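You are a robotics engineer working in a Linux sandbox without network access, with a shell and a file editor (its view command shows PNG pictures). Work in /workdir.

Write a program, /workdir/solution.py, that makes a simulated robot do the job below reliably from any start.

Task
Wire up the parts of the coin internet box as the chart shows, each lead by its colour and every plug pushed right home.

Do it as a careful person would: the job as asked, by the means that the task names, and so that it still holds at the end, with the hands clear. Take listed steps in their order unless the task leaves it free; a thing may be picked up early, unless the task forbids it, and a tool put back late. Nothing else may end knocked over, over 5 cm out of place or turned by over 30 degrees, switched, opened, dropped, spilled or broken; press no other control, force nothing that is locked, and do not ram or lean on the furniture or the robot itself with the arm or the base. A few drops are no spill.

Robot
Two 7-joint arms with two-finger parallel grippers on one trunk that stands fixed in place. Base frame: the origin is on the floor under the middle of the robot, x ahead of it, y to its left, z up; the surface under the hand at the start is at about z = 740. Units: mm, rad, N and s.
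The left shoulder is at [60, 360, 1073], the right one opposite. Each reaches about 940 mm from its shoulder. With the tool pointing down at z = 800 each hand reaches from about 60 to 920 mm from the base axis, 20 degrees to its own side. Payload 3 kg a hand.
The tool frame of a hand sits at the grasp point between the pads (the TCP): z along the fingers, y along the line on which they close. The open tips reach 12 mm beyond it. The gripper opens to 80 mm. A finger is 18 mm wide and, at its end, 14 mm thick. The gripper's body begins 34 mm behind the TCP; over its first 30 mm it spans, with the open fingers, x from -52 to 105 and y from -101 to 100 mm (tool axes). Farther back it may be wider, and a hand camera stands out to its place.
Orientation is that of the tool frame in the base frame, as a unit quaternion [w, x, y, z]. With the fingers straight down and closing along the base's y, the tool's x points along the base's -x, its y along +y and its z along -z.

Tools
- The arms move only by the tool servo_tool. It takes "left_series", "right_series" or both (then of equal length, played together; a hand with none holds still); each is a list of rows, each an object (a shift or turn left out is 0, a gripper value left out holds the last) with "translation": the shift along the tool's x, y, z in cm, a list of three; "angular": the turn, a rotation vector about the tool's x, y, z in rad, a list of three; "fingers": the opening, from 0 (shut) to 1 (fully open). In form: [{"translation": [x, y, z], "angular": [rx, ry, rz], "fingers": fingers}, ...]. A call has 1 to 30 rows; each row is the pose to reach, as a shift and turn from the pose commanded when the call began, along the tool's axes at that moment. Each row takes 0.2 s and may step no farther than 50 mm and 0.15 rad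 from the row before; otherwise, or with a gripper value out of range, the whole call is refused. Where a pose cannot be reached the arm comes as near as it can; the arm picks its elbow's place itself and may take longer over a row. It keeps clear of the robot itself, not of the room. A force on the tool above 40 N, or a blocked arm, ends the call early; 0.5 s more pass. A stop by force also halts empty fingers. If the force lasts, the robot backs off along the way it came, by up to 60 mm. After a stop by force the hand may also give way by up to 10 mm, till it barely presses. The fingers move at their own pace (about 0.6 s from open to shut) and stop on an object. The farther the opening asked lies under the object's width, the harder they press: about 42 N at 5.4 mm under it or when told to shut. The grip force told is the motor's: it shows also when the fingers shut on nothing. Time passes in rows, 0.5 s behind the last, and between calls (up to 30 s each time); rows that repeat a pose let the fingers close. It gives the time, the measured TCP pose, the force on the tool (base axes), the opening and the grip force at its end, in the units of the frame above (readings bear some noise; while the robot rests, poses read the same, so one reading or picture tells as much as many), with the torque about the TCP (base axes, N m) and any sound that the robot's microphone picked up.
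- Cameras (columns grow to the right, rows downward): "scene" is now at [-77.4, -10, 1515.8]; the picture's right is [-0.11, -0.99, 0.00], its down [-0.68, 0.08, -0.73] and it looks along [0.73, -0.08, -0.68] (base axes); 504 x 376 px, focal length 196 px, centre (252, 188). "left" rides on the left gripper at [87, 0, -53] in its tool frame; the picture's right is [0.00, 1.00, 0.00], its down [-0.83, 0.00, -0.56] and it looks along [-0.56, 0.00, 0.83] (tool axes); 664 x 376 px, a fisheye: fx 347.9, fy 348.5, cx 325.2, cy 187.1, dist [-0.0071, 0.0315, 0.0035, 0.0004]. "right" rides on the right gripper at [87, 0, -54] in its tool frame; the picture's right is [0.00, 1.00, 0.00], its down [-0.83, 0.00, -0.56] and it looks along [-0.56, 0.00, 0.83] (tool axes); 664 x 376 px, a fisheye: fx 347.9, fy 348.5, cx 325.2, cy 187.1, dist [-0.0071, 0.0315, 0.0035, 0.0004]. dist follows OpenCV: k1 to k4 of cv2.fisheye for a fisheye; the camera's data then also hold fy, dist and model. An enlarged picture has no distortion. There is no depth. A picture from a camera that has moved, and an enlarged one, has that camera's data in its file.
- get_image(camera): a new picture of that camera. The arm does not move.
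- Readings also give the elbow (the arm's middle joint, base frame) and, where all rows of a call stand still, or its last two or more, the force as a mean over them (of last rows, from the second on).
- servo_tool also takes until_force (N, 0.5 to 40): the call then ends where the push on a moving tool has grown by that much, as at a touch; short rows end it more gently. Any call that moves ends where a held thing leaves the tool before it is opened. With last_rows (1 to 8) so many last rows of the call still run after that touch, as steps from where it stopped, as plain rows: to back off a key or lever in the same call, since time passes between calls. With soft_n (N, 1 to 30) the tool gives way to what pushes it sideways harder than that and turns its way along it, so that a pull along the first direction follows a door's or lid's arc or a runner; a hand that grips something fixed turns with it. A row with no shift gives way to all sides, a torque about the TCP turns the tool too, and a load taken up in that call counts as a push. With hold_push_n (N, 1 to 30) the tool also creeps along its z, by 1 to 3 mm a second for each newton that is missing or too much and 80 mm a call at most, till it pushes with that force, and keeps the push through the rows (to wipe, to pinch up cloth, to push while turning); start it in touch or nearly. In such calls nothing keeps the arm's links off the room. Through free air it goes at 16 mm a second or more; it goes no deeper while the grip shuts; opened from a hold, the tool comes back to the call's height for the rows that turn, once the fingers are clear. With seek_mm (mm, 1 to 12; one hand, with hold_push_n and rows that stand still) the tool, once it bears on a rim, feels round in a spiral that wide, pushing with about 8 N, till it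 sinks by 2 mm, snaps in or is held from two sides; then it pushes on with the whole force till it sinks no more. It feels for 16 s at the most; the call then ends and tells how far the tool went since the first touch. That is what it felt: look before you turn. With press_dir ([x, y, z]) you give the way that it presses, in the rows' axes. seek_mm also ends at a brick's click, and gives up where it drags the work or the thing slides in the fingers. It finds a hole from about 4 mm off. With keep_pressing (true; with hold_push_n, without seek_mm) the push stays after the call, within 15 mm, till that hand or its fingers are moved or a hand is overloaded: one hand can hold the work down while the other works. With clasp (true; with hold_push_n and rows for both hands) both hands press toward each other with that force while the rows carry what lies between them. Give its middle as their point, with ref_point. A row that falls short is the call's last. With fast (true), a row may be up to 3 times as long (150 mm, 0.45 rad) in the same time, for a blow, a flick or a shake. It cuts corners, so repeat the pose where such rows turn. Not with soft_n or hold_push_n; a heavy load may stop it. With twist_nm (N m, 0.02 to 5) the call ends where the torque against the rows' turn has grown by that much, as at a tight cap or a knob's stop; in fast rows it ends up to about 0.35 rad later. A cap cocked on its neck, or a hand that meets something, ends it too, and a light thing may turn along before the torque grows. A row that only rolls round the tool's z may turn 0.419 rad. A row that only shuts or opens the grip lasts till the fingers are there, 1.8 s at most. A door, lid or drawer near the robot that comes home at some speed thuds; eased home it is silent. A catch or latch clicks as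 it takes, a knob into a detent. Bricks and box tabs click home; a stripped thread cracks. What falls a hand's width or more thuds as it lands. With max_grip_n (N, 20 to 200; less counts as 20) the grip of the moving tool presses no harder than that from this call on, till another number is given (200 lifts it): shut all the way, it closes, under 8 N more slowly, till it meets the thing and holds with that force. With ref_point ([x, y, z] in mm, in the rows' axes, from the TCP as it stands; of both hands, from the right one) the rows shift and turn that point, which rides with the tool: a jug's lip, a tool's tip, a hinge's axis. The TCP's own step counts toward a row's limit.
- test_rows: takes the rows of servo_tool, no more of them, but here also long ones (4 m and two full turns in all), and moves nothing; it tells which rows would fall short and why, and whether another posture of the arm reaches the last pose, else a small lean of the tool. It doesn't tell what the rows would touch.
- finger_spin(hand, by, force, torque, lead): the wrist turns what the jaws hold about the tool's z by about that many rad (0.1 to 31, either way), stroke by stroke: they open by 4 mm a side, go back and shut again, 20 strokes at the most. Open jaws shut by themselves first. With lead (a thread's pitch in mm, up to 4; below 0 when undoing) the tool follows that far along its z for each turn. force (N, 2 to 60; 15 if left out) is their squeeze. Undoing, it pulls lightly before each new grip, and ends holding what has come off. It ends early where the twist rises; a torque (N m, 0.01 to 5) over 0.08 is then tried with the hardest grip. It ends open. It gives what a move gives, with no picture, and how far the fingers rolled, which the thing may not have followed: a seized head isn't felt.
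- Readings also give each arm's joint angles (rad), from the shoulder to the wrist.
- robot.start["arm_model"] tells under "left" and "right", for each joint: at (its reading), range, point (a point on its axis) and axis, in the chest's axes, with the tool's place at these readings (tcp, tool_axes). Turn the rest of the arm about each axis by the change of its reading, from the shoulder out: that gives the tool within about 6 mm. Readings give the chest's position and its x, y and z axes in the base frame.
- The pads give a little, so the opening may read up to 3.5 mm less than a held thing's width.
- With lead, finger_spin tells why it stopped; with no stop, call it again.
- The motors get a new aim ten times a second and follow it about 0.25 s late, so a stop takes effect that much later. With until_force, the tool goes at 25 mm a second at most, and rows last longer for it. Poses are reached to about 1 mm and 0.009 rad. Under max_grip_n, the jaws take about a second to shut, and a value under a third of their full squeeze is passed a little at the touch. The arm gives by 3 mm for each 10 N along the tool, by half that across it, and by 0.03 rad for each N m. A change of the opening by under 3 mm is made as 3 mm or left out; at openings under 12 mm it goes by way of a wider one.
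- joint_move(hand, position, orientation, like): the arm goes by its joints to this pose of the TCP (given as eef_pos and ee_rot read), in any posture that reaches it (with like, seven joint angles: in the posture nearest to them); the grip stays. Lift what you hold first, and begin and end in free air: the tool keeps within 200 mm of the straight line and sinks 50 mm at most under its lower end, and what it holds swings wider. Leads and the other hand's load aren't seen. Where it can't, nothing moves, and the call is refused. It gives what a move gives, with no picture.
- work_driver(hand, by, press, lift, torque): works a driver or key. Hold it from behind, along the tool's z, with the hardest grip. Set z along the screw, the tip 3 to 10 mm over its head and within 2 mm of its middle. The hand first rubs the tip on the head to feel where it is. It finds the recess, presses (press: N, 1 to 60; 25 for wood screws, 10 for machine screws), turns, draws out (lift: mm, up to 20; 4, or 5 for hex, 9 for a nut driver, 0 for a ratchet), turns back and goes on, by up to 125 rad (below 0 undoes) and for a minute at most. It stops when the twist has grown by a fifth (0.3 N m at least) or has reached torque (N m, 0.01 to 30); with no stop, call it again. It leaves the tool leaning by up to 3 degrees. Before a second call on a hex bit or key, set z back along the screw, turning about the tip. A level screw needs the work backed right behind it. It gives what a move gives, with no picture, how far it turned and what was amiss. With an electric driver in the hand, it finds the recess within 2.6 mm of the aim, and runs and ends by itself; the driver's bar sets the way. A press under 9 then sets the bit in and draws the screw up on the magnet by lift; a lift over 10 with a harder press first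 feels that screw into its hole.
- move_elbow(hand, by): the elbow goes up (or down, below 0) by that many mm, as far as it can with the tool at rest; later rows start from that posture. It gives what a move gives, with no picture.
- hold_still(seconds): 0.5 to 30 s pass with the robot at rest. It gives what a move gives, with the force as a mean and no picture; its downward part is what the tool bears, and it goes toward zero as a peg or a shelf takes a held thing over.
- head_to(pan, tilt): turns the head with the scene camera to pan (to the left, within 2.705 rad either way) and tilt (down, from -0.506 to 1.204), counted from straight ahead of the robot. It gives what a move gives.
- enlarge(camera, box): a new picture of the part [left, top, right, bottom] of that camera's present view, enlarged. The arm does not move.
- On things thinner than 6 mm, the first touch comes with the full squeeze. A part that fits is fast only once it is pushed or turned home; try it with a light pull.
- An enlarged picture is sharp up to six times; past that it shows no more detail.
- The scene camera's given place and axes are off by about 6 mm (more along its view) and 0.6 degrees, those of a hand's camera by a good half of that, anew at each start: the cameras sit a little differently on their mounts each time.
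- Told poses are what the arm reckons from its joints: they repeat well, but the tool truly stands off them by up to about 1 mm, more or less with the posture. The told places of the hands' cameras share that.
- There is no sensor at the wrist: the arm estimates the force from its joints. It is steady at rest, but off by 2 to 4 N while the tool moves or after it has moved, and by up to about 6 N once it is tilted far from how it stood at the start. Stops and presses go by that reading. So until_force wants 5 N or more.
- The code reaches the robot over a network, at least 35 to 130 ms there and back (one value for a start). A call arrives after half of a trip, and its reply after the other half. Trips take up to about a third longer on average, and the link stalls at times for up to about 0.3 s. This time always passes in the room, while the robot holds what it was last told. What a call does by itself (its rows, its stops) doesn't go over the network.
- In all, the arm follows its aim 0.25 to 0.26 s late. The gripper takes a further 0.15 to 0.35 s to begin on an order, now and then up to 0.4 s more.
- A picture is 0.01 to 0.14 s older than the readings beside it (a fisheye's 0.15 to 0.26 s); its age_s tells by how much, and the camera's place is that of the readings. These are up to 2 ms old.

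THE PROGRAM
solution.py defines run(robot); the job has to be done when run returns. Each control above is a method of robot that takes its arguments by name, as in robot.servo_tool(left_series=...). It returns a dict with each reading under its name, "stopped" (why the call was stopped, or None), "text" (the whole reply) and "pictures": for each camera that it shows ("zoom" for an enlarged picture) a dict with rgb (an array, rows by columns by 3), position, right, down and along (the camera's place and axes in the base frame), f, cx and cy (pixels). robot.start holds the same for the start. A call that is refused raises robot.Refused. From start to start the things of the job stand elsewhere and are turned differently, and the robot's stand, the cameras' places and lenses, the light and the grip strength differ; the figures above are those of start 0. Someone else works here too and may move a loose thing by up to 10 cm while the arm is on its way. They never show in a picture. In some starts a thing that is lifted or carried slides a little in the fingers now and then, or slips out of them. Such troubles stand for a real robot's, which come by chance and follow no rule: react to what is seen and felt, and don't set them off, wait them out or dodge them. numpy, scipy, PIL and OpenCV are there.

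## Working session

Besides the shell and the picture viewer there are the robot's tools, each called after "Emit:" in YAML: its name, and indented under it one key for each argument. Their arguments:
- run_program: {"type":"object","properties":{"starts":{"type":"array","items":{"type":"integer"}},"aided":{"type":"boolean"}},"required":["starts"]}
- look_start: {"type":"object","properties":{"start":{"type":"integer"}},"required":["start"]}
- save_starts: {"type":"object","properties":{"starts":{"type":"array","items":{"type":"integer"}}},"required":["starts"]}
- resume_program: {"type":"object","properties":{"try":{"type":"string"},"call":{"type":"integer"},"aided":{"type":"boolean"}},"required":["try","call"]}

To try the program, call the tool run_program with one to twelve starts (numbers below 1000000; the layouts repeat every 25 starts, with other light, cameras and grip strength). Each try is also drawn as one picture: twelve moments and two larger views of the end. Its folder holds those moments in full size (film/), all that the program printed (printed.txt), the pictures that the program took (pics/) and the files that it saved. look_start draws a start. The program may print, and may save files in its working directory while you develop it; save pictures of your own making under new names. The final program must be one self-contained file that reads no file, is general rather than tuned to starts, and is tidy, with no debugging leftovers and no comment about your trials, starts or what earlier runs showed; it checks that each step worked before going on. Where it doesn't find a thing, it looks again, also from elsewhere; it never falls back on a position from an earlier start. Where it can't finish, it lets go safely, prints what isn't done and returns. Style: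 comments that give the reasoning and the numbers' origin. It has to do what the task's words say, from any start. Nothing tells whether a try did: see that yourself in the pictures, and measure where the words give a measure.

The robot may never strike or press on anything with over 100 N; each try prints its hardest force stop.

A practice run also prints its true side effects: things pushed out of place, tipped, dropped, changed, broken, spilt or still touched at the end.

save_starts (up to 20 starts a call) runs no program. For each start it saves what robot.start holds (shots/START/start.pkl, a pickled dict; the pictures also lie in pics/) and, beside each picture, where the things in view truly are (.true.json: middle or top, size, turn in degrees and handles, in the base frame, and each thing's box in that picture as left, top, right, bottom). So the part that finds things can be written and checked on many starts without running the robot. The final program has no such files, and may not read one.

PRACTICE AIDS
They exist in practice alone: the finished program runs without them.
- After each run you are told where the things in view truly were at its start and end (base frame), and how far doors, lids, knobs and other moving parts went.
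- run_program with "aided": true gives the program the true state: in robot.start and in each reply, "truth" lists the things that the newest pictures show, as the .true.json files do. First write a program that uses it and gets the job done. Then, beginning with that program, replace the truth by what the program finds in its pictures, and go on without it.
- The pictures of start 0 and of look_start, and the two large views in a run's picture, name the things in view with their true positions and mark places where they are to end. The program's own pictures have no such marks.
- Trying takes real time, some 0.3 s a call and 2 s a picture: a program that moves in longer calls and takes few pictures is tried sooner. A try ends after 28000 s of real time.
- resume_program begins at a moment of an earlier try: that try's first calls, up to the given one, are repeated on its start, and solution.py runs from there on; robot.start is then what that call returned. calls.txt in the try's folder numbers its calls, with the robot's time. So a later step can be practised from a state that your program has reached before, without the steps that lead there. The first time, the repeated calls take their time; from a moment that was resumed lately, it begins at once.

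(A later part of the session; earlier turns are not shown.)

```bash
cd /workdir && cat build.sh && wc -l src/* && cat src/1_things.py
```

```text
#!/bin/bash
# build.sh dev | final
cd /workdir
if [ "$1" = final ]; then cat src/[1-8]_*.py > solution.py; else cat src/[1-9]_*.py > solution.py; fi
python3 -c "import ast;ast.parse(open('solution.py').read())" && wc -l solution.py
  178 src/1_things.py
  268 src/2_vision.py
  265 src/3_arms.py
   72 src/4_table.py
  197 src/5_plan.py
  164 src/6_work.py
   49 src/9_dev.py
 1193 total
"""Wires up the coin internet box as its chart shows.

The hands first calibrate their cameras and measure where the board stands.
Then one loop runs until every plug is home: look the table over, pick the
easiest next step, do it, and check it.  A step is one of
  - fetch: carry a plug that lies too near the boxes out into the open,
  - tug: draw a plug that can't be gripped into the open by its cable,
  - plug in: grip a plug by its sides, line it up by sight and push it home.
Nothing is carried over from step to step but which sockets are filled, so a
lead that is moved or dropped is simply found again by the next look.

Lengths are in mm and angles in degrees.  Places are in the board's frame: the
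origin lies on the table under the middle of the timer's face, x points into
the boxes, y to the left and z up.  A hand's pose is [x, y, z, yaw, pitch].
"""
import itertools
from collections import namedtuple

import cv2
import numpy as np
from scipy.optimize import least_squares
from scipy.spatial.transform import Rotation

# ---------------------------------------------------------------- the things
# Sizes of the kit are measured from pictures with calibrated hand cameras.

TABLE_Z = 740.0  # the task's figure; the sockets' measured height refines it

# width and height of the body; length, width and height of the metal tip;
# outer size of the socket's hole (one figure: round)
Kind = namedtuple("Kind", "width height tip tip_width tip_height hole")
RJ45 = Kind(15, 13, 13, 11.7, 8.0, (12.9, 9.2))
USB = Kind(17, 12, 9, 12.0, 4.5, (13.2, 5.7))
BARREL = Kind(12, 12, 10, 5.5, 5.5, (6.7,))
PIN = Kind(12, 12, 14, 3.0, 3.0, (4.7,))
HALF_BODY = 14.0  # every plug's body is 28 long ...
RELIEF = 10.0  # ... with a cone of this length leading to the cable
CABLE = 4.0  # the cables' diameter

# The chart: which colour goes to which socket.  Each lead's sockets are listed
# from left to right.  The grey lead's other end is fixed in the coin slot.
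Socket = namedtuple("Socket", "name colour kind y")
SOCKETS = (
    Socket("ANTENNA LAN", "blue", RJ45, 180),
    Socket("TIMER COIN", "grey", PIN, 78),
    Socket("TIMER ANT", "blue", RJ45, 26),
    Socket("TIMER NET", "yellow", RJ45, -26),
    Socket("TIMER 5V", "white", BARREL, -78),
    Socket("POWER UNIT 5V", "white", USB, -182),
    Socket("POWER UNIT 12V", "red", BARREL, -238),
    Socket("MODEM 12V", "red", BARREL, -355),
    Socket("MODEM LAN", "yellow", RJ45, -415),
)
SOCKET_Z = 43.0
HOME_X = -HALF_BODY - 0.3  # middle of a plug's body that sits flush with the face
CABLE_LENGTH = {"grey": 290, "blue": 290, "yellow": 550, "white": 270, "red": 270}
GREY_OUTLET = np.array([0.0, 285.0, 24.0])

TIMER_WIDTH = 220.0
BOARD_X, BOARD_Z = -6.0, 9.0  # the front edge and the top of the board
# Fixed obstacles as (low corner, high corner).
FIXTURES = (
    ((-900, -1500, -100), (900, 1500, 0)),  # table
    ((BOARD_X, -490, 0), (200, 350, BOARD_Z)),  # board
    ((-9, 252, 0), (200, 318, 132)),  # coin slot, with room for its button
    ((0, 142, 0), (200, 218, 168)),  # antenna
    ((0, -111, 0), (200, 111, 92)),  # timer
    ((0, -275, 0), (200, -145, 92)),  # power unit
    ((0, -461, 0), (200, -309, 92)),  # modem
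    ((170, -900, 0), (900, 900, 400)),  # the chart, somewhere behind
)

# ----------------------------------------------------------------- the hands
# In tool axes.  Figures from the task, and from pictures of the other hand.

HANDS = ("left", "right")
SIDE = {"left": 1, "right": -1}
SHOULDER = np.array([60.0, 360.0, 1073.0])  # the left one, in the base frame
FULL_OPENING = 80.0
FINGERS_DOWN = np.diag([-1.0, 1.0, -1.0])
CAMERA_PLACE = np.array([87.0, 0.0, -53.5])
CAMERA_AXES = np.array([[0, 1, 0], [-0.8267, 0, -0.5627], [-0.5627, 0, 0.8267]])
# The corner at the tip of an open finger where white backing meets black pad.
FINGER_MARK = np.array([9.1, 49.2, 9.9])
PAD_EDGE = np.array([9.0, 0.0, 12.0])  # the pads' lowest edge when the hand leans


class Setback(Exception):
    """A step didn't go as planned; the main loop looks again and goes on."""


# ------------------------------------------------------------------ geometry


def turn(yaw, pitch=0.0):
    """Axes turned by yaw about the vertical, with their x raised by pitch."""
    cy, sy = np.cos(np.radians(yaw)), np.sin(np.radians(yaw))
    cp, sp = np.cos(np.radians(pitch)), np.sin(np.radians(pitch))
    return np.array([[cy * cp, -sy, -cy * sp], [sy * cp, cy, -sy * sp], [sp, 0, cp]])


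def tool_axes(pose):
    """At yaw 0 the jaws close along y, and pitch leans the fingers forward."""
    return turn(pose[3], pose[4]) @ FINGERS_DOWN


def pose_with(point, place, yaw, pitch):
    """The pose that brings a point of the tool to a place."""
    axes = turn(yaw, pitch) @ FINGERS_DOWN
    return np.r_[np.asarray(place, float) - axes @ point, yaw, pitch]


def shifted(pose, x=0.0, y=0.0, z=0.0):
    return pose + np.array([x, y, z, 0, 0])


def wrapped(angle, middle=0.0):
    """The same direction, within half a turn of middle."""
    return (angle - middle + 180) % 360 - 180 + middle


def box_skin(low, high, spacing):
    """Points all over the surface of a box."""
    ticks = [np.linspace(a, b, int(np.ceil((b - a) / spacing)) + 1) for a, b in zip(low, high)]
    grid = np.stack(np.meshgrid(*ticks), -1).reshape(-1, 3)
    return grid[(np.isclose(grid, low) | np.isclose(grid, high)).any(1)]


FINGER_SKIN = np.vstack([
    box_skin((-9, 0, -7), (9, 14.5, 12), 3),
    box_skin((-10, 5, -16), (10, 20, -7), 5),
    box_skin((-10.5, 0, -34), (10.5, 26.5, -16), 6),
])
BODY_SKIN = np.vstack([
    box_skin((-22, -101, -64), (22, 101, -34), 8),
    box_skin((-32, -101, -100), (32, 101, -64), 12),
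    box_skin((-52, -17, -80), (-24, 17, -44.5), 6),  # the black box opposite the camera
    box_skin((22, -13, -90), (85, 13, -62), 10),  # the camera's bracket
    box_skin((-13, -13.5, -24), (13, 13.5, 0), 4) @ CAMERA_AXES + (87.5, 0, -54.7),  # the camera
    box_skin((-46, -46, -260), (46, 46, -100), 16),  # the wrist
])


def hand_points(pose, opening):
    """The skin of a hand at that pose."""
    finger = FINGER_SKIN + (0, opening / 2, 0)
    return np.vstack([finger, finger * (1, -1, 1), BODY_SKIN]) @ tool_axes(pose).T + pose[:3]


def gap_to_box(points, low, high):
    """How far the nearest point stays out of a box (below 0: is inside it)."""
    return np.maximum(np.subtract(low, points), points - high).max(1).min()


class Plug:
    """A plug of some colour and kind: the middle of its body, and where it points."""

    def __init__(self, colour, kind, place, heading, match=0.0):
        self.colour, self.kind, self.match = colour, kind, match
        self.place, self.heading = np.array(place, float), heading

    def gap_to(self, points):
        """How far the points stay from the body, the tip and the cable's cone."""
        kind = self.kind
        local = (points - self.place) @ turn(self.heading)
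        body = np.array([HALF_BODY, kind.width / 2, kind.height / 2])
        tip = np.array([HALF_BODY + kind.tip, kind.tip_width / 2, kind.tip_height / 2])
        cone = np.array([HALF_BODY + RELIEF, 3.0, 3.0])
        return min(gap_to_box(local, -body, body),
                   gap_to_box(local, -tip * (0, 1, 1), tip),
                   gap_to_box(local, -cone, cone * (0, 1, 1)))


def seated(socket):
    """The plug as it sits in that socket."""
    return Plug(socket.colour, socket.kind, (HOME_X, socket.y, SOCKET_Z), 0.0)
```

```bash
cd /workdir && cat src/2_vision.py
```

```text
# -------------------------------------------------------------------- vision


def camera_pose(place, axes, mount):
    """Eye and axes (rows: right, down, along) of the camera on a tool.

    mount is how the camera sits off its drawing: a shift and a turn in its own axes.
    """
    drawn = CAMERA_AXES @ axes.T
    eye = place + axes @ CAMERA_PLACE + mount[:3] @ drawn
    return eye, Rotation.from_rotvec(mount[3:], degrees=True).as_matrix() @ drawn


class View:
    """An enlarged (so undistorted) picture, with its camera's eye and axes."""

    def __init__(self, picture, eye, axes):
        self.picture, self.eye, self.axes = picture, eye, axes

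    def in_camera(self, points):
        return (points - self.eye) @ self.axes.T

    def pixels(self, points):
        rays, lens = self.in_camera(points), self.picture
        return rays[..., :2] / np.maximum(rays[..., 2:], 1) * lens["f"] + (lens["cx"], lens["cy"])


class Sheet:
    """A view redrawn to scale on a plane, step mm to the pixel.

    The plane runs through centre; columns grow along across and rows along up.
    """

    def __init__(self, view, centre, across, up, size, step):
        self.eye, self.step = view.eye, step
        self.basis = np.array([across, up], float)
        self.normal = np.cross(across, up)
        half = np.round(np.array(size) / 2 / step).astype(int)
        self.origin = centre - half * step @ self.basis
        grid = np.stack(np.meshgrid(np.arange(2 * half[0] + 1), np.arange(2 * half[1] + 1)), -1)
        self.points = self.origin + grid * step @ self.basis
        source = view.pixels(self.points).astype(np.float32)
        rgb = np.asarray(view.picture["rgb"], np.float32)
        self.seen = ((source >= 0) & (source <= np.array(rgb.shape[1::-1]) - 1)).all(-1)
        self.rgb = cv2.remap(rgb, source, None, cv2.INTER_LINEAR, borderMode=cv2.BORDER_REPLICATE)

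    def pixels(self, points):
        """Where points on or off the plane show in this sheet."""
        rays = points - self.eye
        reach = (self.origin - self.eye) @ self.normal / (rays @ self.normal)
        return (self.eye + rays * reach[..., None] - self.origin) @ self.basis.T / self.step

    def best_place(self, image, pattern):
        """The point where a pattern of weights (odd-sized) answers most, and its answer."""
        answers = cv2.matchTemplate(image.astype(np.float32), pattern.astype(np.float32), cv2.TM_CCORR)
        _, answer, _, (column, row) = cv2.minMaxLoc(answers)
        point = row + pattern.shape[0] // 2, column + pattern.shape[1] // 2
        return self.points[point], answer if self.seen[point] else 0.0


def find_finger_mark(view, side):
    """The direction, in camera axes, of one finger's mark (view in tool axes), or None."""
    # The window allows for a camera that sits 10 mm off.
    sheet = Sheet(view, FINGER_MARK * (1, side, 1), (0, side, 0), (0, 0, 1), (32, 42), 0.1)
    along, out = np.mgrid[-100:101, -45:46] * 0.1
    backing = (out > 0) & (out < 4) & (along < 0)
    pad = (out < 0) & (out > -4) & (along < 0)
    beyond = (out > 0) & (out < 4) & (along > 0) & (along < 4)
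    pattern = 2 * backing / backing.sum() - pad / pad.sum() - beyond / beyond.sum()
    point, answer = sheet.best_place(np.log(sheet.rgb.min(2) + 15), pattern)
    # White against black and wood answers with about 2.
    return view.in_camera(point) if answer > 1.2 else None


def find_timer(view):
    """The foot of the timer's face as (x, y, yaw) in the view's frame, or None.

    The timer is the one big teal thing.  Drawn on the level of the board, the
    near edge of its patch is the true foot of its face.
    """
    centre = np.array([view.eye[0] + 270, view.eye[1], BOARD_Z])
    sheet = Sheet(view, centre, (0, 1, 0), (1, 0, 0), (1000, 500), 2.0)
    red, green, blue = np.moveaxis(sheet.rgb, 2, 0)
    teal = (blue > 1.3 * red + 3) & (blue > 0.95 * green) & sheet.seen
    teal = cv2.morphologyEx(teal.astype(np.uint8), cv2.MORPH_OPEN, np.ones((3, 3)))  # rubs out the blue cable
    count, patches, stats, _ = cv2.connectedComponentsWithStats(teal)
    if count < 2:
        return None
    patch = patches == 1 + np.argmax(stats[1:, cv2.CC_STAT_AREA])
    columns = np.flatnonzero(patch.any(0))
    edge = sheet.points[patch.argmax(0)[columns], columns, :2]
    best = edge[:0]
    for a, b in zip(edge[::4], edge[40::4]):  # the longest straight stretch of that edge
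        on_line = edge[np.abs((edge - a) @ ((b - a)[::-1] * (1, -1))) < 3 * np.linalg.norm(b - a)]
        best = max(best, on_line, key=len)
    if len(best) < 60 or abs(np.ptp(best[:, 1]) - TIMER_WIDTH) > 20:
        return None
    slope, offset = np.polyfit(best[:, 1], best[:, 0], 1)
    y = (best[0, 1] + best[-1, 1]) / 2
    return slope * y + offset, y, -np.degrees(np.arctan(slope))


def find_socket(view, socket, within):
    """The middle of a socket's hole, up to within mm from where it should be, or None."""
    size = np.array([16, 12]) + 2 * np.array(within)
    sheet = Sheet(view, np.array([0, socket.y, SOCKET_Z]), (0, 1, 0), (0, 0, 1), size, 0.1)
    up, across = np.abs(np.mgrid[-60:61, -80:81] * 0.1)
    hole = np.array(socket.kind.hole) / 2
    out = np.hypot(across, up) - hole[0] if len(hole) == 1 else np.maximum(across - hole[0], up - hole[1])
    # Every hole is dark inside a thin bright rim, whatever the colour of its box.
    rim, inside = (out > 0) & (out < 0.7), (out < -0.1) & (out > -1.5)
    point, answer = sheet.best_place(np.log(sheet.rgb.mean(2) + 12), rim / rim.sum() - inside / inside.sum())
    return point if answer > 0.5 and sheet.seen.mean() > 0.9 else None


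class Colours:
    """What each pixel of a sheet on the table's level shows.

    Colours are taken as log ratios to the wood around them, which takes out
    the light, the shadows and the camera's colour cast.  The thresholds lie
    about halfway between the wood and each lead.  share[name] runs from 0 to 1;
    "pale" stands for white and grey alike.
    """

    def __init__(self, sheet, edge):
        self.sheet = sheet
        x = sheet.points[..., 0]
        self.table = sheet.seen & (x < BOARD_X - 2) & (x > edge + 2)
        wood = np.where(self.table[..., None], sheet.rgb, np.median(sheet.rgb[self.table], 0))
        coarse = cv2.resize(wood, None, fx=sheet.step / 3, fy=sheet.step / 3, interpolation=cv2.INTER_AREA)
        wood = cv2.resize(cv2.medianBlur(coarse.astype(np.uint8), 27), x.shape[::-1]).astype(np.float32)
        ratio = np.log(cv2.GaussianBlur(sheet.rgb, (0, 0), 0.7) + 8) - np.log(wood + 8)
        self.light = ratio.mean(2)
        reddish, yellowish = ratio[..., 0] - ratio[..., 1], ratio[..., 1] - ratio[..., 2]
        self.cool = -0.62 * reddish - 0.78 * yellowish

        def over(value, threshold):
            return np.clip((value - threshold) / 0.16 + 0.5, 0, 1)

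        self.valid = sheet.seen & (x < 2)  # farther on, the boxes hide the table
        blue = over(self.cool - 0.5 * self.light, 0.55)
        self.neutral = over(self.cool, 0.2) * (1 - blue) * (x > edge + 2)  # the floor is neutral too
        self.share = {
            "blue": blue * self.valid,
            "red": over(reddish - 0.3 * yellowish, 0.3) * self.valid,
            "yellow": over(yellowish - reddish + 0.3 * self.light, 0.28) * (self.light > -0.35) * self.valid,
            "pale": self.neutral * over(self.light, -0.35) * self.valid,
        }
        self.filled = np.clip(sum(self.share.values()), 0, 1)

    def hide(self, plug):
        """Takes a plug that is already in its socket out of the picture."""
        parts = [part * 1.15 for part in plug_shape(plug.kind)]
        covered = silhouette(self.sheet, parts, plug.place, turn(plug.heading), self.valid.shape) > 0
        self.valid &= ~covered
        for share in (self.filled, *self.share.values()):
            share[covered] = 0


def tint(colour):
    return "pale" if colour in ("white", "grey") else colour


def plug_shape(kind):
    """Corners of a plug's tip, its body (with rounded edges), its cone and the start of its cable."""
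    signs = np.array(list(itertools.product((-1, 1), repeat=3)))
    half = np.array([HALF_BODY, kind.width / 2, kind.height / 2])
    body = np.vstack([signs * (half - 0.9 * (1 - axis)) for axis in np.eye(3)])
    tip = signs * (kind.tip / 2, kind.tip_width / 2, kind.tip_height / 2) + (HALF_BODY + kind.tip / 2, 0, 0)
    ring = np.array([(0, np.cos(a), np.sin(a)) for a in np.arange(8) * np.pi / 4])
    cone = np.vstack([4 * ring - (HALF_BODY, 0, 0), 2.5 * ring - (HALF_BODY + RELIEF, 0, 0)])
    stub = np.vstack([CABLE / 2 * ring - (HALF_BODY + RELIEF + length, 0, 0) for length in (0, 8)])
    return tip, body, cone, stub


def silhouette(sheet, parts, place, axes, shape, corner=(0, 0)):
    """A plug drawn into a window of a sheet: 1 for its tip, 2 for the rest."""
    drawing = np.zeros(shape, np.uint8)
    for part, value in zip(parts, (1, 2, 2, 2)):
        outline = (sheet.pixels(part @ axes.T + place) - corner) * 16
        cv2.fillConvexPoly(drawing, cv2.convexHull(outline.astype(np.int32)), value, shift=4)
    return drawing


def climb(score, start, steps, rounds):
    """The nearest top of score, by steps along each axis that halve every round."""
    best, top = np.array(start, float), score(start)
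    for moves in (np.diag(steps) / 2 ** n for n in range(rounds)):
        for _ in range(12):
            before = top
            for move in (*moves, *-moves):
                value = score(best + move)
                if value > top:
                    best, top = best + move, value
            if top == before:
                break
    return best, top


def fit_plug(colours, colour, kind, place, headings):
    """The plug near place whose silhouette covers the most of its colour and the least wood.

    Its match is 1 for a perfect cover.  Other leads count neither way, so a
    cable that lies across the plug doesn't pull the fit aside.
    """
    sheet, parts = colours.sheet, plug_shape(kind)
    middle, reach = sheet.pixels(np.array(place, float)).astype(int), int(45 / sheet.step)
    corner, far = np.maximum(middle - reach, 0), middle + reach
    window = np.s_[corner[1]:far[1], corner[0]:far[0]]
    own, filled, valid = colours.share[tint(colour)][window], colours.filled[window], colours.valid[window]
    for_body = (own - (1 - filled)) * valid
    # A tip is metal: pale or dark, but never a lead's colour.
    metal = np.maximum(colours.neutral[window], np.clip(-colours.light[window] * 3 - 1, 0, 1) * (1 - filled))
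    for_tip = 1.5 * (metal - 0.5) * valid

    def draw(pose, parts=parts[:3], shape=own.shape, corner=corner):
        return silhouette(sheet, parts, (pose[0], pose[1], place[2]), turn(pose[2]), shape, corner)

    def score(pose, parts=parts[:3]):
        drawing = draw(pose, parts)
        return for_body[drawing == 2].sum() + for_tip[drawing == 1].sum()

    first = max(([*place[:2], heading] for heading in headings), key=score)
    starts = [first] if len(headings) == 1 else [first, np.add(first, (0, 0, 180))]
    # The cable bends, so it only helps to tell the plug's back from its front.
    pose, top = max((climb(score, start, (2, 2, 8), 4) for start in starts), key=lambda found: score(found[0], parts))
    body = draw(pose) == 2
    whole = (draw(pose, shape=(2 * reach, 2 * reach), corner=middle - reach) == 2).sum()  # also what the sheet cuts off
    plug = Plug(colour, kind, (pose[0], pose[1], place[2]), wrapped(pose[2]), top / whole)
    plug.light = np.percentile(colours.light[window][body], 65) if body.any() else 0.0
    plug.covered = (filled - own)[body].mean() if body.any() else 0.0
    return plug


def find_plugs(colours, sockets):
    """Every likely plug in one sheet, of the colours and kinds that those sockets take."""
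    found, step = [], colours.sheet.step
    for colour, kind in {(socket.colour, socket.kind) for socket in sockets}:
        # A body fills a 10 mm square, which a cable or two can't; 20 mm centre it.
        share = colours.share[tint(colour)].astype(np.float32)
        thick = cv2.blur(share, (int(10 / step),) * 2) > 0.68
        mass = cv2.GaussianBlur(share, (0, 0), 6 / step) * thick
        tops = thick & (mass == cv2.dilate(mass, np.ones((int(16 / step),) * 2)))
        for point in colours.sheet.points[tops][np.argsort(-mass[tops])][:6]:
            found.append(fit_plug(colours, colour, kind, (*point[:2], kind.height / 2), range(0, 360, 15)))
    return found


def sort_out(found, sockets):
    """The best set of plugs for those sockets, with no two in one place."""
    def worth(plug):
        # White is about 0.75 lighter than the wood (log ratio) and grey 0.55.
        lean = {"white": 1, "grey": -1}.get(plug.colour, 0)
        return plug.match + lean * np.clip(plug.light - 0.64, -0.1, 0.1)

    def distinct(plugs):
        return all(np.linalg.norm(a.place - b.place) > 11 for a, b in itertools.combinations(plugs, 2))

    plugs = []
    for shade in {tint(socket.colour) for socket in sockets}:
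        choices = [[None] + [plug for plug in found if (plug.colour, plug.kind) == (socket.colour, socket.kind)
                             and plug.match > 0.5]
                   for socket in sockets if tint(socket.colour) == shade]
        sets = ([plug for plug in choice if plug] for choice in itertools.product(*choices))
        plugs += max(filter(distinct, sets), key=lambda chosen: sum(map(worth, chosen)))
    return plugs
```

```bash
cd /workdir && cat src/3_arms.py src/4_table.py
```

```text
# -------------------------------------------------------------------- motion

TOUCH = 7.0  # N; the force reading wanders by up to 4 N in a move
UNKNOWN_ROOM = (((-900, -1500, -100), (1500, 1500, 200)),)  # before the board is found, stay high


class Arms:
    """Both arms and their cameras, addressed in the board's frame."""

    def __init__(self, robot):
        self.robot, self.reading = robot, robot.start
        self.origin, self.yaw = np.array([0.0, 0.0, TABLE_Z]), 0.0  # the frame, seen from the base
        self.fixtures, self.seated = UNKNOWN_ROOM, set()
        self.mount = {hand: np.zeros(6) for hand in HANDS}
        # Rows count from the commanded pose, which no reading gives, so it is tracked here.
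        self.aim = {hand: self.measured(hand) for hand in HANDS}

    def measured(self, hand):
        """Place and axes of the tool in the base frame."""
        w, x, y, z = self.reading[f"{hand}_ee_rot"]
        return np.array(self.reading[f"{hand}_eef_pos"], float), Rotation.from_quat([x, y, z, w]).as_matrix()

    def from_base(self, place, axes):
        return (place - self.origin) @ turn(self.yaw), turn(self.yaw).T @ axes

    def to_base(self, pose):
        return self.origin + turn(self.yaw) @ pose[:3], turn(self.yaw) @ tool_axes(pose)

    def tool(self, hand):
        return self.from_base(*self.measured(hand))

    def pose(self, hand):
        """The commanded pose, with its yaw counted the way that the wrist has turned."""
        place, axes = self.from_base(*self.aim[hand])
        yaw = wrapped(np.degrees(np.arctan2(-axes[0, 1], axes[1, 1])), -58 * SIDE[hand])
        return np.r_[place, yaw, np.degrees(np.arctan2(axes[:, 2] @ turn(yaw)[:, 0], -axes[2, 2]))]

    def opening(self, hand):
        return float(self.reading[f"{hand}_opening"])

    def shoulder(self, hand):
        return self.from_base(SHOULDER * (1, SIDE[hand], 1), np.eye(3))[0]

    def clearance(self, pose, opening, plugs=(), but=None):
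        """The hand's least gap to the fixtures, those plugs, and the seated plugs but one."""
        points = hand_points(pose, opening)
        low, high = points.min(0) - 60, points.max(0) + 60
        gaps = [gap_to_box(points, a, b) for a, b in self.fixtures if (high > a).all() and (low < b).all()]
        points = points[points[:, 2] < 100]
        if len(points):
            plugs = [*plugs, *(seated(socket) for socket in self.seated if socket != but)]
            gaps += [plug.gap_to(points) for plug in plugs if (high > plug.place).all() and (low < plug.place).all()]
        return min(gaps, default=60)

    def strain(self, hand, pose):
        """0 for an easy pose, about 1 at the end of the arm's range, infinite beyond it."""
        # From the arm model: the wrist's centre is 207 behind the tool and 88 off its
        # axis, and at most 719 from the shoulder; joint 7 ends 119 and -209 degrees round.
        fingers = tool_axes(pose)[:, 2]
        arm = pose[:3] - 207 * fingers - self.shoulder(hand)
        stretch = np.hypot(arm @ fingers, np.linalg.norm(np.cross(arm, fingers)) - 88)
        twist = SIDE[hand] * (pose[3] - np.degrees(np.arctan2(arm[1], arm[0])))
        strains = np.maximum([(stretch - 670) / 46, (twist - 92) / 23, (-185 - twist) / 20], 0)
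        return strains.sum() if strains.max() < 1 and SIDE[hand] * pose[3] < 118 else np.inf

    def rows(self, hand, poses, opening=None):
        place, axes = self.aim[hand]
        rows = []
        for target, target_axes in map(self.to_base, poses):
            rows.append({"translation": ((target - place) @ axes / 10).tolist(),
                         "angular": Rotation.from_matrix(axes.T @ target_axes).as_rotvec().tolist()})
            if opening is not None:
                rows[-1]["fingers"] = float(np.clip(opening / FULL_OPENING, 0, 1))
        return rows

    def can_follow(self, hand, poses):
        """Asks the robot whether the arm, as it stands, gets through those poses."""
        stops = [self.pose(hand)]
        for pose in poses:  # turns are split so that they go the intended way round
            stops += list(np.linspace(stops[-1], pose, 2 + int(abs(pose[3] - stops[-1][3]) / 60)))[1:]
        try:
            reply = self.robot.test_rows(**{f"{hand}_series": self.rows(hand, stops[1:])})
        except self.robot.Refused:
            return False
        return "fall short" not in reply["text"]

    def servo(self, series, opening=None, **options):
        """One call of the servo, a row for each pose.  Returns why it stopped, or None."""
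        rows = {f"{hand}_series": self.rows(hand, poses, opening) for hand, poses in series.items()}
        self.reading = self.robot.servo_tool(**rows, **options)
        stopped = self.reading["stopped"]
        for hand, poses in series.items():
            self.aim[hand] = self.measured(hand) if stopped or "seek_mm" in options else self.to_base(poses[-1])
        return stopped

    def paced(self, hand, waypoints, opening, but):
        """Rows through the waypoints: quick in the open and slow near things.

        A row is 0.2 s.  It is no longer than the gap to the nearest thing, down to
        5 mm, a speed at which even a head-on hit stays far under 100 N.
        """
        pose, poses = self.pose(hand), []
        gap = self.clearance(pose, opening, but=but)
        least = min(gap - 0.5, 0)  # a hand that starts in touch may still back out
        for target in waypoints:
            while np.abs(target - pose).max() > 1e-6:
                shift, swing = np.linalg.norm((target - pose)[:3]), np.radians(np.linalg.norm((target - pose)[3:]))
                allowed = np.clip(1.2 * gap, 5, 70)
                parts = max(1, shift / 45, swing / 0.14, (shift + 120 * swing) / allowed)
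                pose = pose + (target - pose) / (parts if parts > 1.01 else 1)
                gap = self.clearance(pose, opening, but=but)
                if gap < least:
                    raise Setback(f"the {hand} hand's way is not clear")
                poses.append(pose)
        return poses or [pose]

    def move(self, paths, opening=None, rest=False, but=None, **options):
        """Takes hands through their waypoints together.  rest: stand still for a picture.

        With until_force it returns whether it touched; any other stop is a setback.
        """
        series = {hand: self.paced(hand, path, max(self.opening(hand), opening or 0), but)
                  for hand, path in paths.items()}
        count = max(map(len, series.values())) + 2 * rest
        series = {hand: poses + poses[-1:] * (count - len(poses)) for hand, poses in series.items()}
        for first in range(0, count, 30):
            stopped = self.servo({hand: poses[first:first + 30] for hand, poses in series.items()}, opening, **options)
            if stopped and "until_force" in options:
                return True
            if stopped:
                raise Setback(stopped)
            for hand in series:
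                self.follow_up(hand)
        return False

    def follow_up(self, hand):
        """Checks that a free move arrived, and lets the readings correct the tracked aim."""
        (place, axes), (aim, aim_axes) = self.measured(hand), self.aim[hand]
        twist = Rotation.from_matrix(aim_axes.T @ axes).as_rotvec()
        if np.linalg.norm(place - aim) > 6 or np.linalg.norm(twist) > 0.06:
            self.aim[hand] = place, axes
            raise Setback(f"the {hand} hand fell short")
        self.aim[hand] = aim + 0.25 * (place - aim), aim_axes @ Rotation.from_rotvec(0.25 * twist).as_matrix()

    def grip(self, hand, opening, force=200):
        """Works the fingers alone and returns the opening that they end at."""
        self.reading = self.robot.servo_tool(**{f"{hand}_series": [{"fingers": float(opening / FULL_OPENING)}]},
                                             max_grip_n=force)
        return self.opening(hand)

    def picture(self, hand, ray, span):
        """An enlargement round the end of ray (camera axes), span mm to each side of it."""
        lens = self.robot.start["pictures"][hand]
        height, width = lens["rgb"].shape[:2]
        sideways = np.hypot(*ray[:2]) + 1e-9
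        middle = (lens["cx"], lens["cy"]) + lens["f"] * np.arctan2(sideways, ray[2]) * ray[:2] / sideways
        half = max(lens["f"] * span / np.linalg.norm(ray), width / 12)  # sharp up to six times
        half = np.minimum(half, (width / 2, height / 2))
        middle = np.clip(middle, half, (width, height) - half)
        box = [int(round(value)) for value in (*(middle - half), *(middle + half))]
        return self.robot.enlarge(camera=hand, box=box)["pictures"]["zoom"]

    def look(self, hand, target, span):
        eye, axes = camera_pose(*self.tool(hand), self.mount[hand])
        return View(self.picture(hand, axes @ (np.asarray(target, float) - eye), span), eye, axes)


def camera_at(place, pitch):
    return pose_with(CAMERA_PLACE, place, 0.0, pitch)


def camera_facing(target, distance, pitch):
    return pose_with(CAMERA_PLACE + distance * CAMERA_AXES[2], target, 0.0, pitch)


# --------------------------------------------------------------- calibration

# A sighting: a hand, its tool's pose in the base frame, a known point on the
# board, and the ray to it in the camera.  A finger mark has no pose: it rides along.
Sighting = namedtuple("Sighting", "hand tool point ray")


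def adjust(arms, sightings):
    """Fits both camera mounts and the board's frame to the sightings; returns their misses."""
    start = np.r_[arms.origin, arms.yaw]

    def misses(guess):
        frame, result = turn(guess[15]), []
        for hand, tool, point, ray in sightings:
            eye, axes = camera_pose(*(tool or (np.zeros(3), np.eye(3))), guess[:12].reshape(2, 6)[HANDS.index(hand)])
            seen = axes @ ((guess[12:15] + frame @ point if tool else point) - eye)
            result.append(seen[:2] - ray[:2] / ray[2] * seen[2])
        return np.array(result)

    def errors(guess):
        # The arm's own error, some 0.4 mm, is in a socket's sighting but not in a finger's.
        spread = np.array([[0.4 if sighting.tool else 0.1] for sighting in sightings])
        mounts = guess[:12] / np.tile([3, 3, 5, 0.3, 0.3, 0.3], 2)
        board = (guess[12:] - (*start[:2], TABLE_Z, start[3])) / (30, 30, 0.7, 3)
        return np.r_[(misses(guess) / spread).ravel(), mounts, board]

    fit = least_squares(errors, np.r_[arms.mount["left"], arms.mount["right"], start], loss="soft_l1").x
    arms.mount = {"left": fit[:6], "right": fit[6:12]}
    arms.origin, arms.yaw = fit[12:15], fit[15]
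    return np.linalg.norm(misses(fit), axis=1)


def sight_fingers(arms):
    """Each camera's view of its own fingertips, which tells where it sits on the hand."""
    sightings = {}
    for x in (540, 500, 580):  # the table makes the background; another spot if a lead spoils it
        arms.move({hand: [camera_at((x, 230 * SIDE[hand], 440), -35)] for hand in HANDS}, FULL_OPENING, rest=True)
        for hand, side in itertools.product(HANDS, (1, -1)):
            if (hand, side) not in sightings:
                mark = FINGER_MARK * (1, side, 1) + (0, side * (arms.opening(hand) - FULL_OPENING) / 2, 0)
                picture = arms.picture(hand, CAMERA_AXES @ (mark - (0, 0, 4) - CAMERA_PLACE), 21)
                ray = find_finger_mark(View(picture, CAMERA_PLACE, CAMERA_AXES), side)
                if ray is not None:
                    sightings[hand, side] = Sighting(hand, None, mark, ray)
        if len(sightings) == 4:
            break
    return list(sightings.values())


def locate_timer(arms):
    """Puts the frame roughly at the timer, looking from ever more places till it shows."""
    for x, left, right in ((560, 250, -100), (560, 100, -250), (480, 400, -400), (620, 170, -170)):
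        places = {"left": (x, left, 440), "right": (x, right, 440)}
        arms.move({hand: [camera_at(places[hand], 0)] for hand in HANDS}, rest=True)
        for hand in sorted(HANDS, key=lambda hand: abs(places[hand][1])):
            found = find_timer(arms.look(hand, np.add(places[hand], (270, 0, -400)), 450))
            if found:
                arms.origin, arms.yaw = np.array([found[0], found[1], TABLE_Z]), found[2]
                arms.fixtures = FIXTURES
                return
    raise Setback("the timer was not found")


def calibrate(arms):
    """Finds the board and calibrates the cameras on its nine sockets."""
    sightings = sight_fingers(arms)
    if sightings:
        adjust(arms, sightings)
    locate_timer(arms)
    # Near and far views together fix the cameras' tilt.  The first ones start at
    # the timer, where the rough frame is best; the last two are spares.
    rounds = ((50, -290, 380, 10), (130, -385, 240, 15), (90, -210, 260, 10), (120, -330, 330, 5), (60, -260, 300, 15))
    for number, (left, right, distance, pitch) in enumerate(rounds):
        targets = {"left": (0, left, SOCKET_Z), "right": (0, right, SOCKET_Z)}
        arms.move({hand: [camera_facing(targets[hand], distance, pitch)] for hand in HANDS}, rest=True)
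        for hand in HANDS:
            view = arms.look(hand, targets[hand], 115)
            for socket in SOCKETS:
                # The labels start 12 mm over a socket's middle.
                point = find_socket(view, socket, (16, 10) if number == 0 else (7, 7))
                if point is not None:
                    sightings.append(Sighting(hand, arms.measured(hand), np.array([0, socket.y, SOCKET_Z]),
                                              view.in_camera(point)))
            misses = adjust(arms, sightings)
        good = [sighting.hand for sighting, miss in zip(sightings, misses) if sighting.tool and miss < 1.2]
        if number >= 2 and min(map(good.count, HANDS)) >= 6:
            return
    raise Setback("the sockets could not be measured")


# -------------------------------------------------------- looking at the table

MAP_CORNER = np.array([-700.0, -290.0])  # y and x of the first cell of the 1 mm cable map
MAP_SHAPE = (300, 1200)
# Four overlapping pictures cover all that the leads can reach beside the board.
SURVEY = {"left": (310, 37), "right": (-237, -510)}


def survey_pose(hand, back=0.0):
    """The camera 480 over the table, looking almost straight down."""
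    return camera_at((-190 - back, np.mean(SURVEY[hand]), 480 - back), -20 + back / 8)


def table_sheet(view, middle, size):
    return Sheet(view, np.array([middle[0], middle[1], 6.0]), (0, 1, 0), (1, 0, 0), size, 0.5)


def find_table_edge(sheet):
    """The x at which the wood gives way to the grey floor."""
    x = sheet.points[:, 0, 0]
    red, _, blue = np.log(np.median(sheet.rgb, 1) + 8).T
    warmth = red - blue
    floor = (warmth < np.median(warmth[(x > -130) & (x < -30)]) - 0.2) & (x < -130)
    floor = np.convolve(floor, np.ones(30), "full")[:len(x)] == 30  # 15 mm of it, more than any cable
    return x[floor].max() if floor.any() else x[0]


class Table:
    """What lies on the table: the loose plugs, and a map of each lead's cable."""

    def __init__(self, arms, edge=None):
        sheets = [table_sheet(arms.look(hand, (-125, y, 6), 185), (-135, y), (364, 300))
                  for hand in HANDS for y in SURVEY[hand]]
        self.edge = np.median([find_table_edge(sheet) for sheet in sheets]) if edge is None else edge
        self.open = [socket for socket in SOCKETS if socket not in arms.seated]
        layers, found = [self.read(sheet, arms) for sheet in sheets], []
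        for colours in layers:
            found += find_plugs(colours, self.open)
        self.plugs = sort_out(found, self.open)
        self.cables = {name: np.zeros(MAP_SHAPE, bool) for name in layers[0].share}
        for colours in layers:
            for plug in self.plugs:
                colours.hide(plug)
            for name, share in colours.share.items():
                # A cable is 8 pixels wide; the fringes of other colours are thinner.
                cable = cv2.morphologyEx((share > 0.5).astype(np.uint8), cv2.MORPH_OPEN, np.ones((4, 4))) > 0
                self.cables[name][self.cells(colours.sheet.points[cable])] = True
        # The distance from every cell to the nearest cable.
        self.room = cv2.distanceTransform((sum(self.cables.values()) == 0).astype(np.uint8), cv2.DIST_L2, 3)

    def read(self, sheet, arms):
        colours = Colours(sheet, self.edge)
        for socket in arms.seated:
            colours.hide(seated(socket))
        return colours

    @staticmethod
    def cells(points):
        cells = np.round(np.asarray(points)[..., 1::-1] - MAP_CORNER).astype(int)
        return np.clip(cells[..., 1], 0, MAP_SHAPE[0] - 1), np.clip(cells[..., 0], 0, MAP_SHAPE[1] - 1)

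    def clutter(self, pose, opening):
        """How much of the hand's underside would come down on cables.

        A cable on the table is 4 high, and 8 where it crosses another.
        """
        points = hand_points(pose, opening)
        points = points[points[:, 2] < 9]
        over = points[self.room[self.cells(points)] < 2.5, 2]
        return min(0.03 * (9 - over).sum(), 2.0) + 3.0 * (over < 4.2).any()
```

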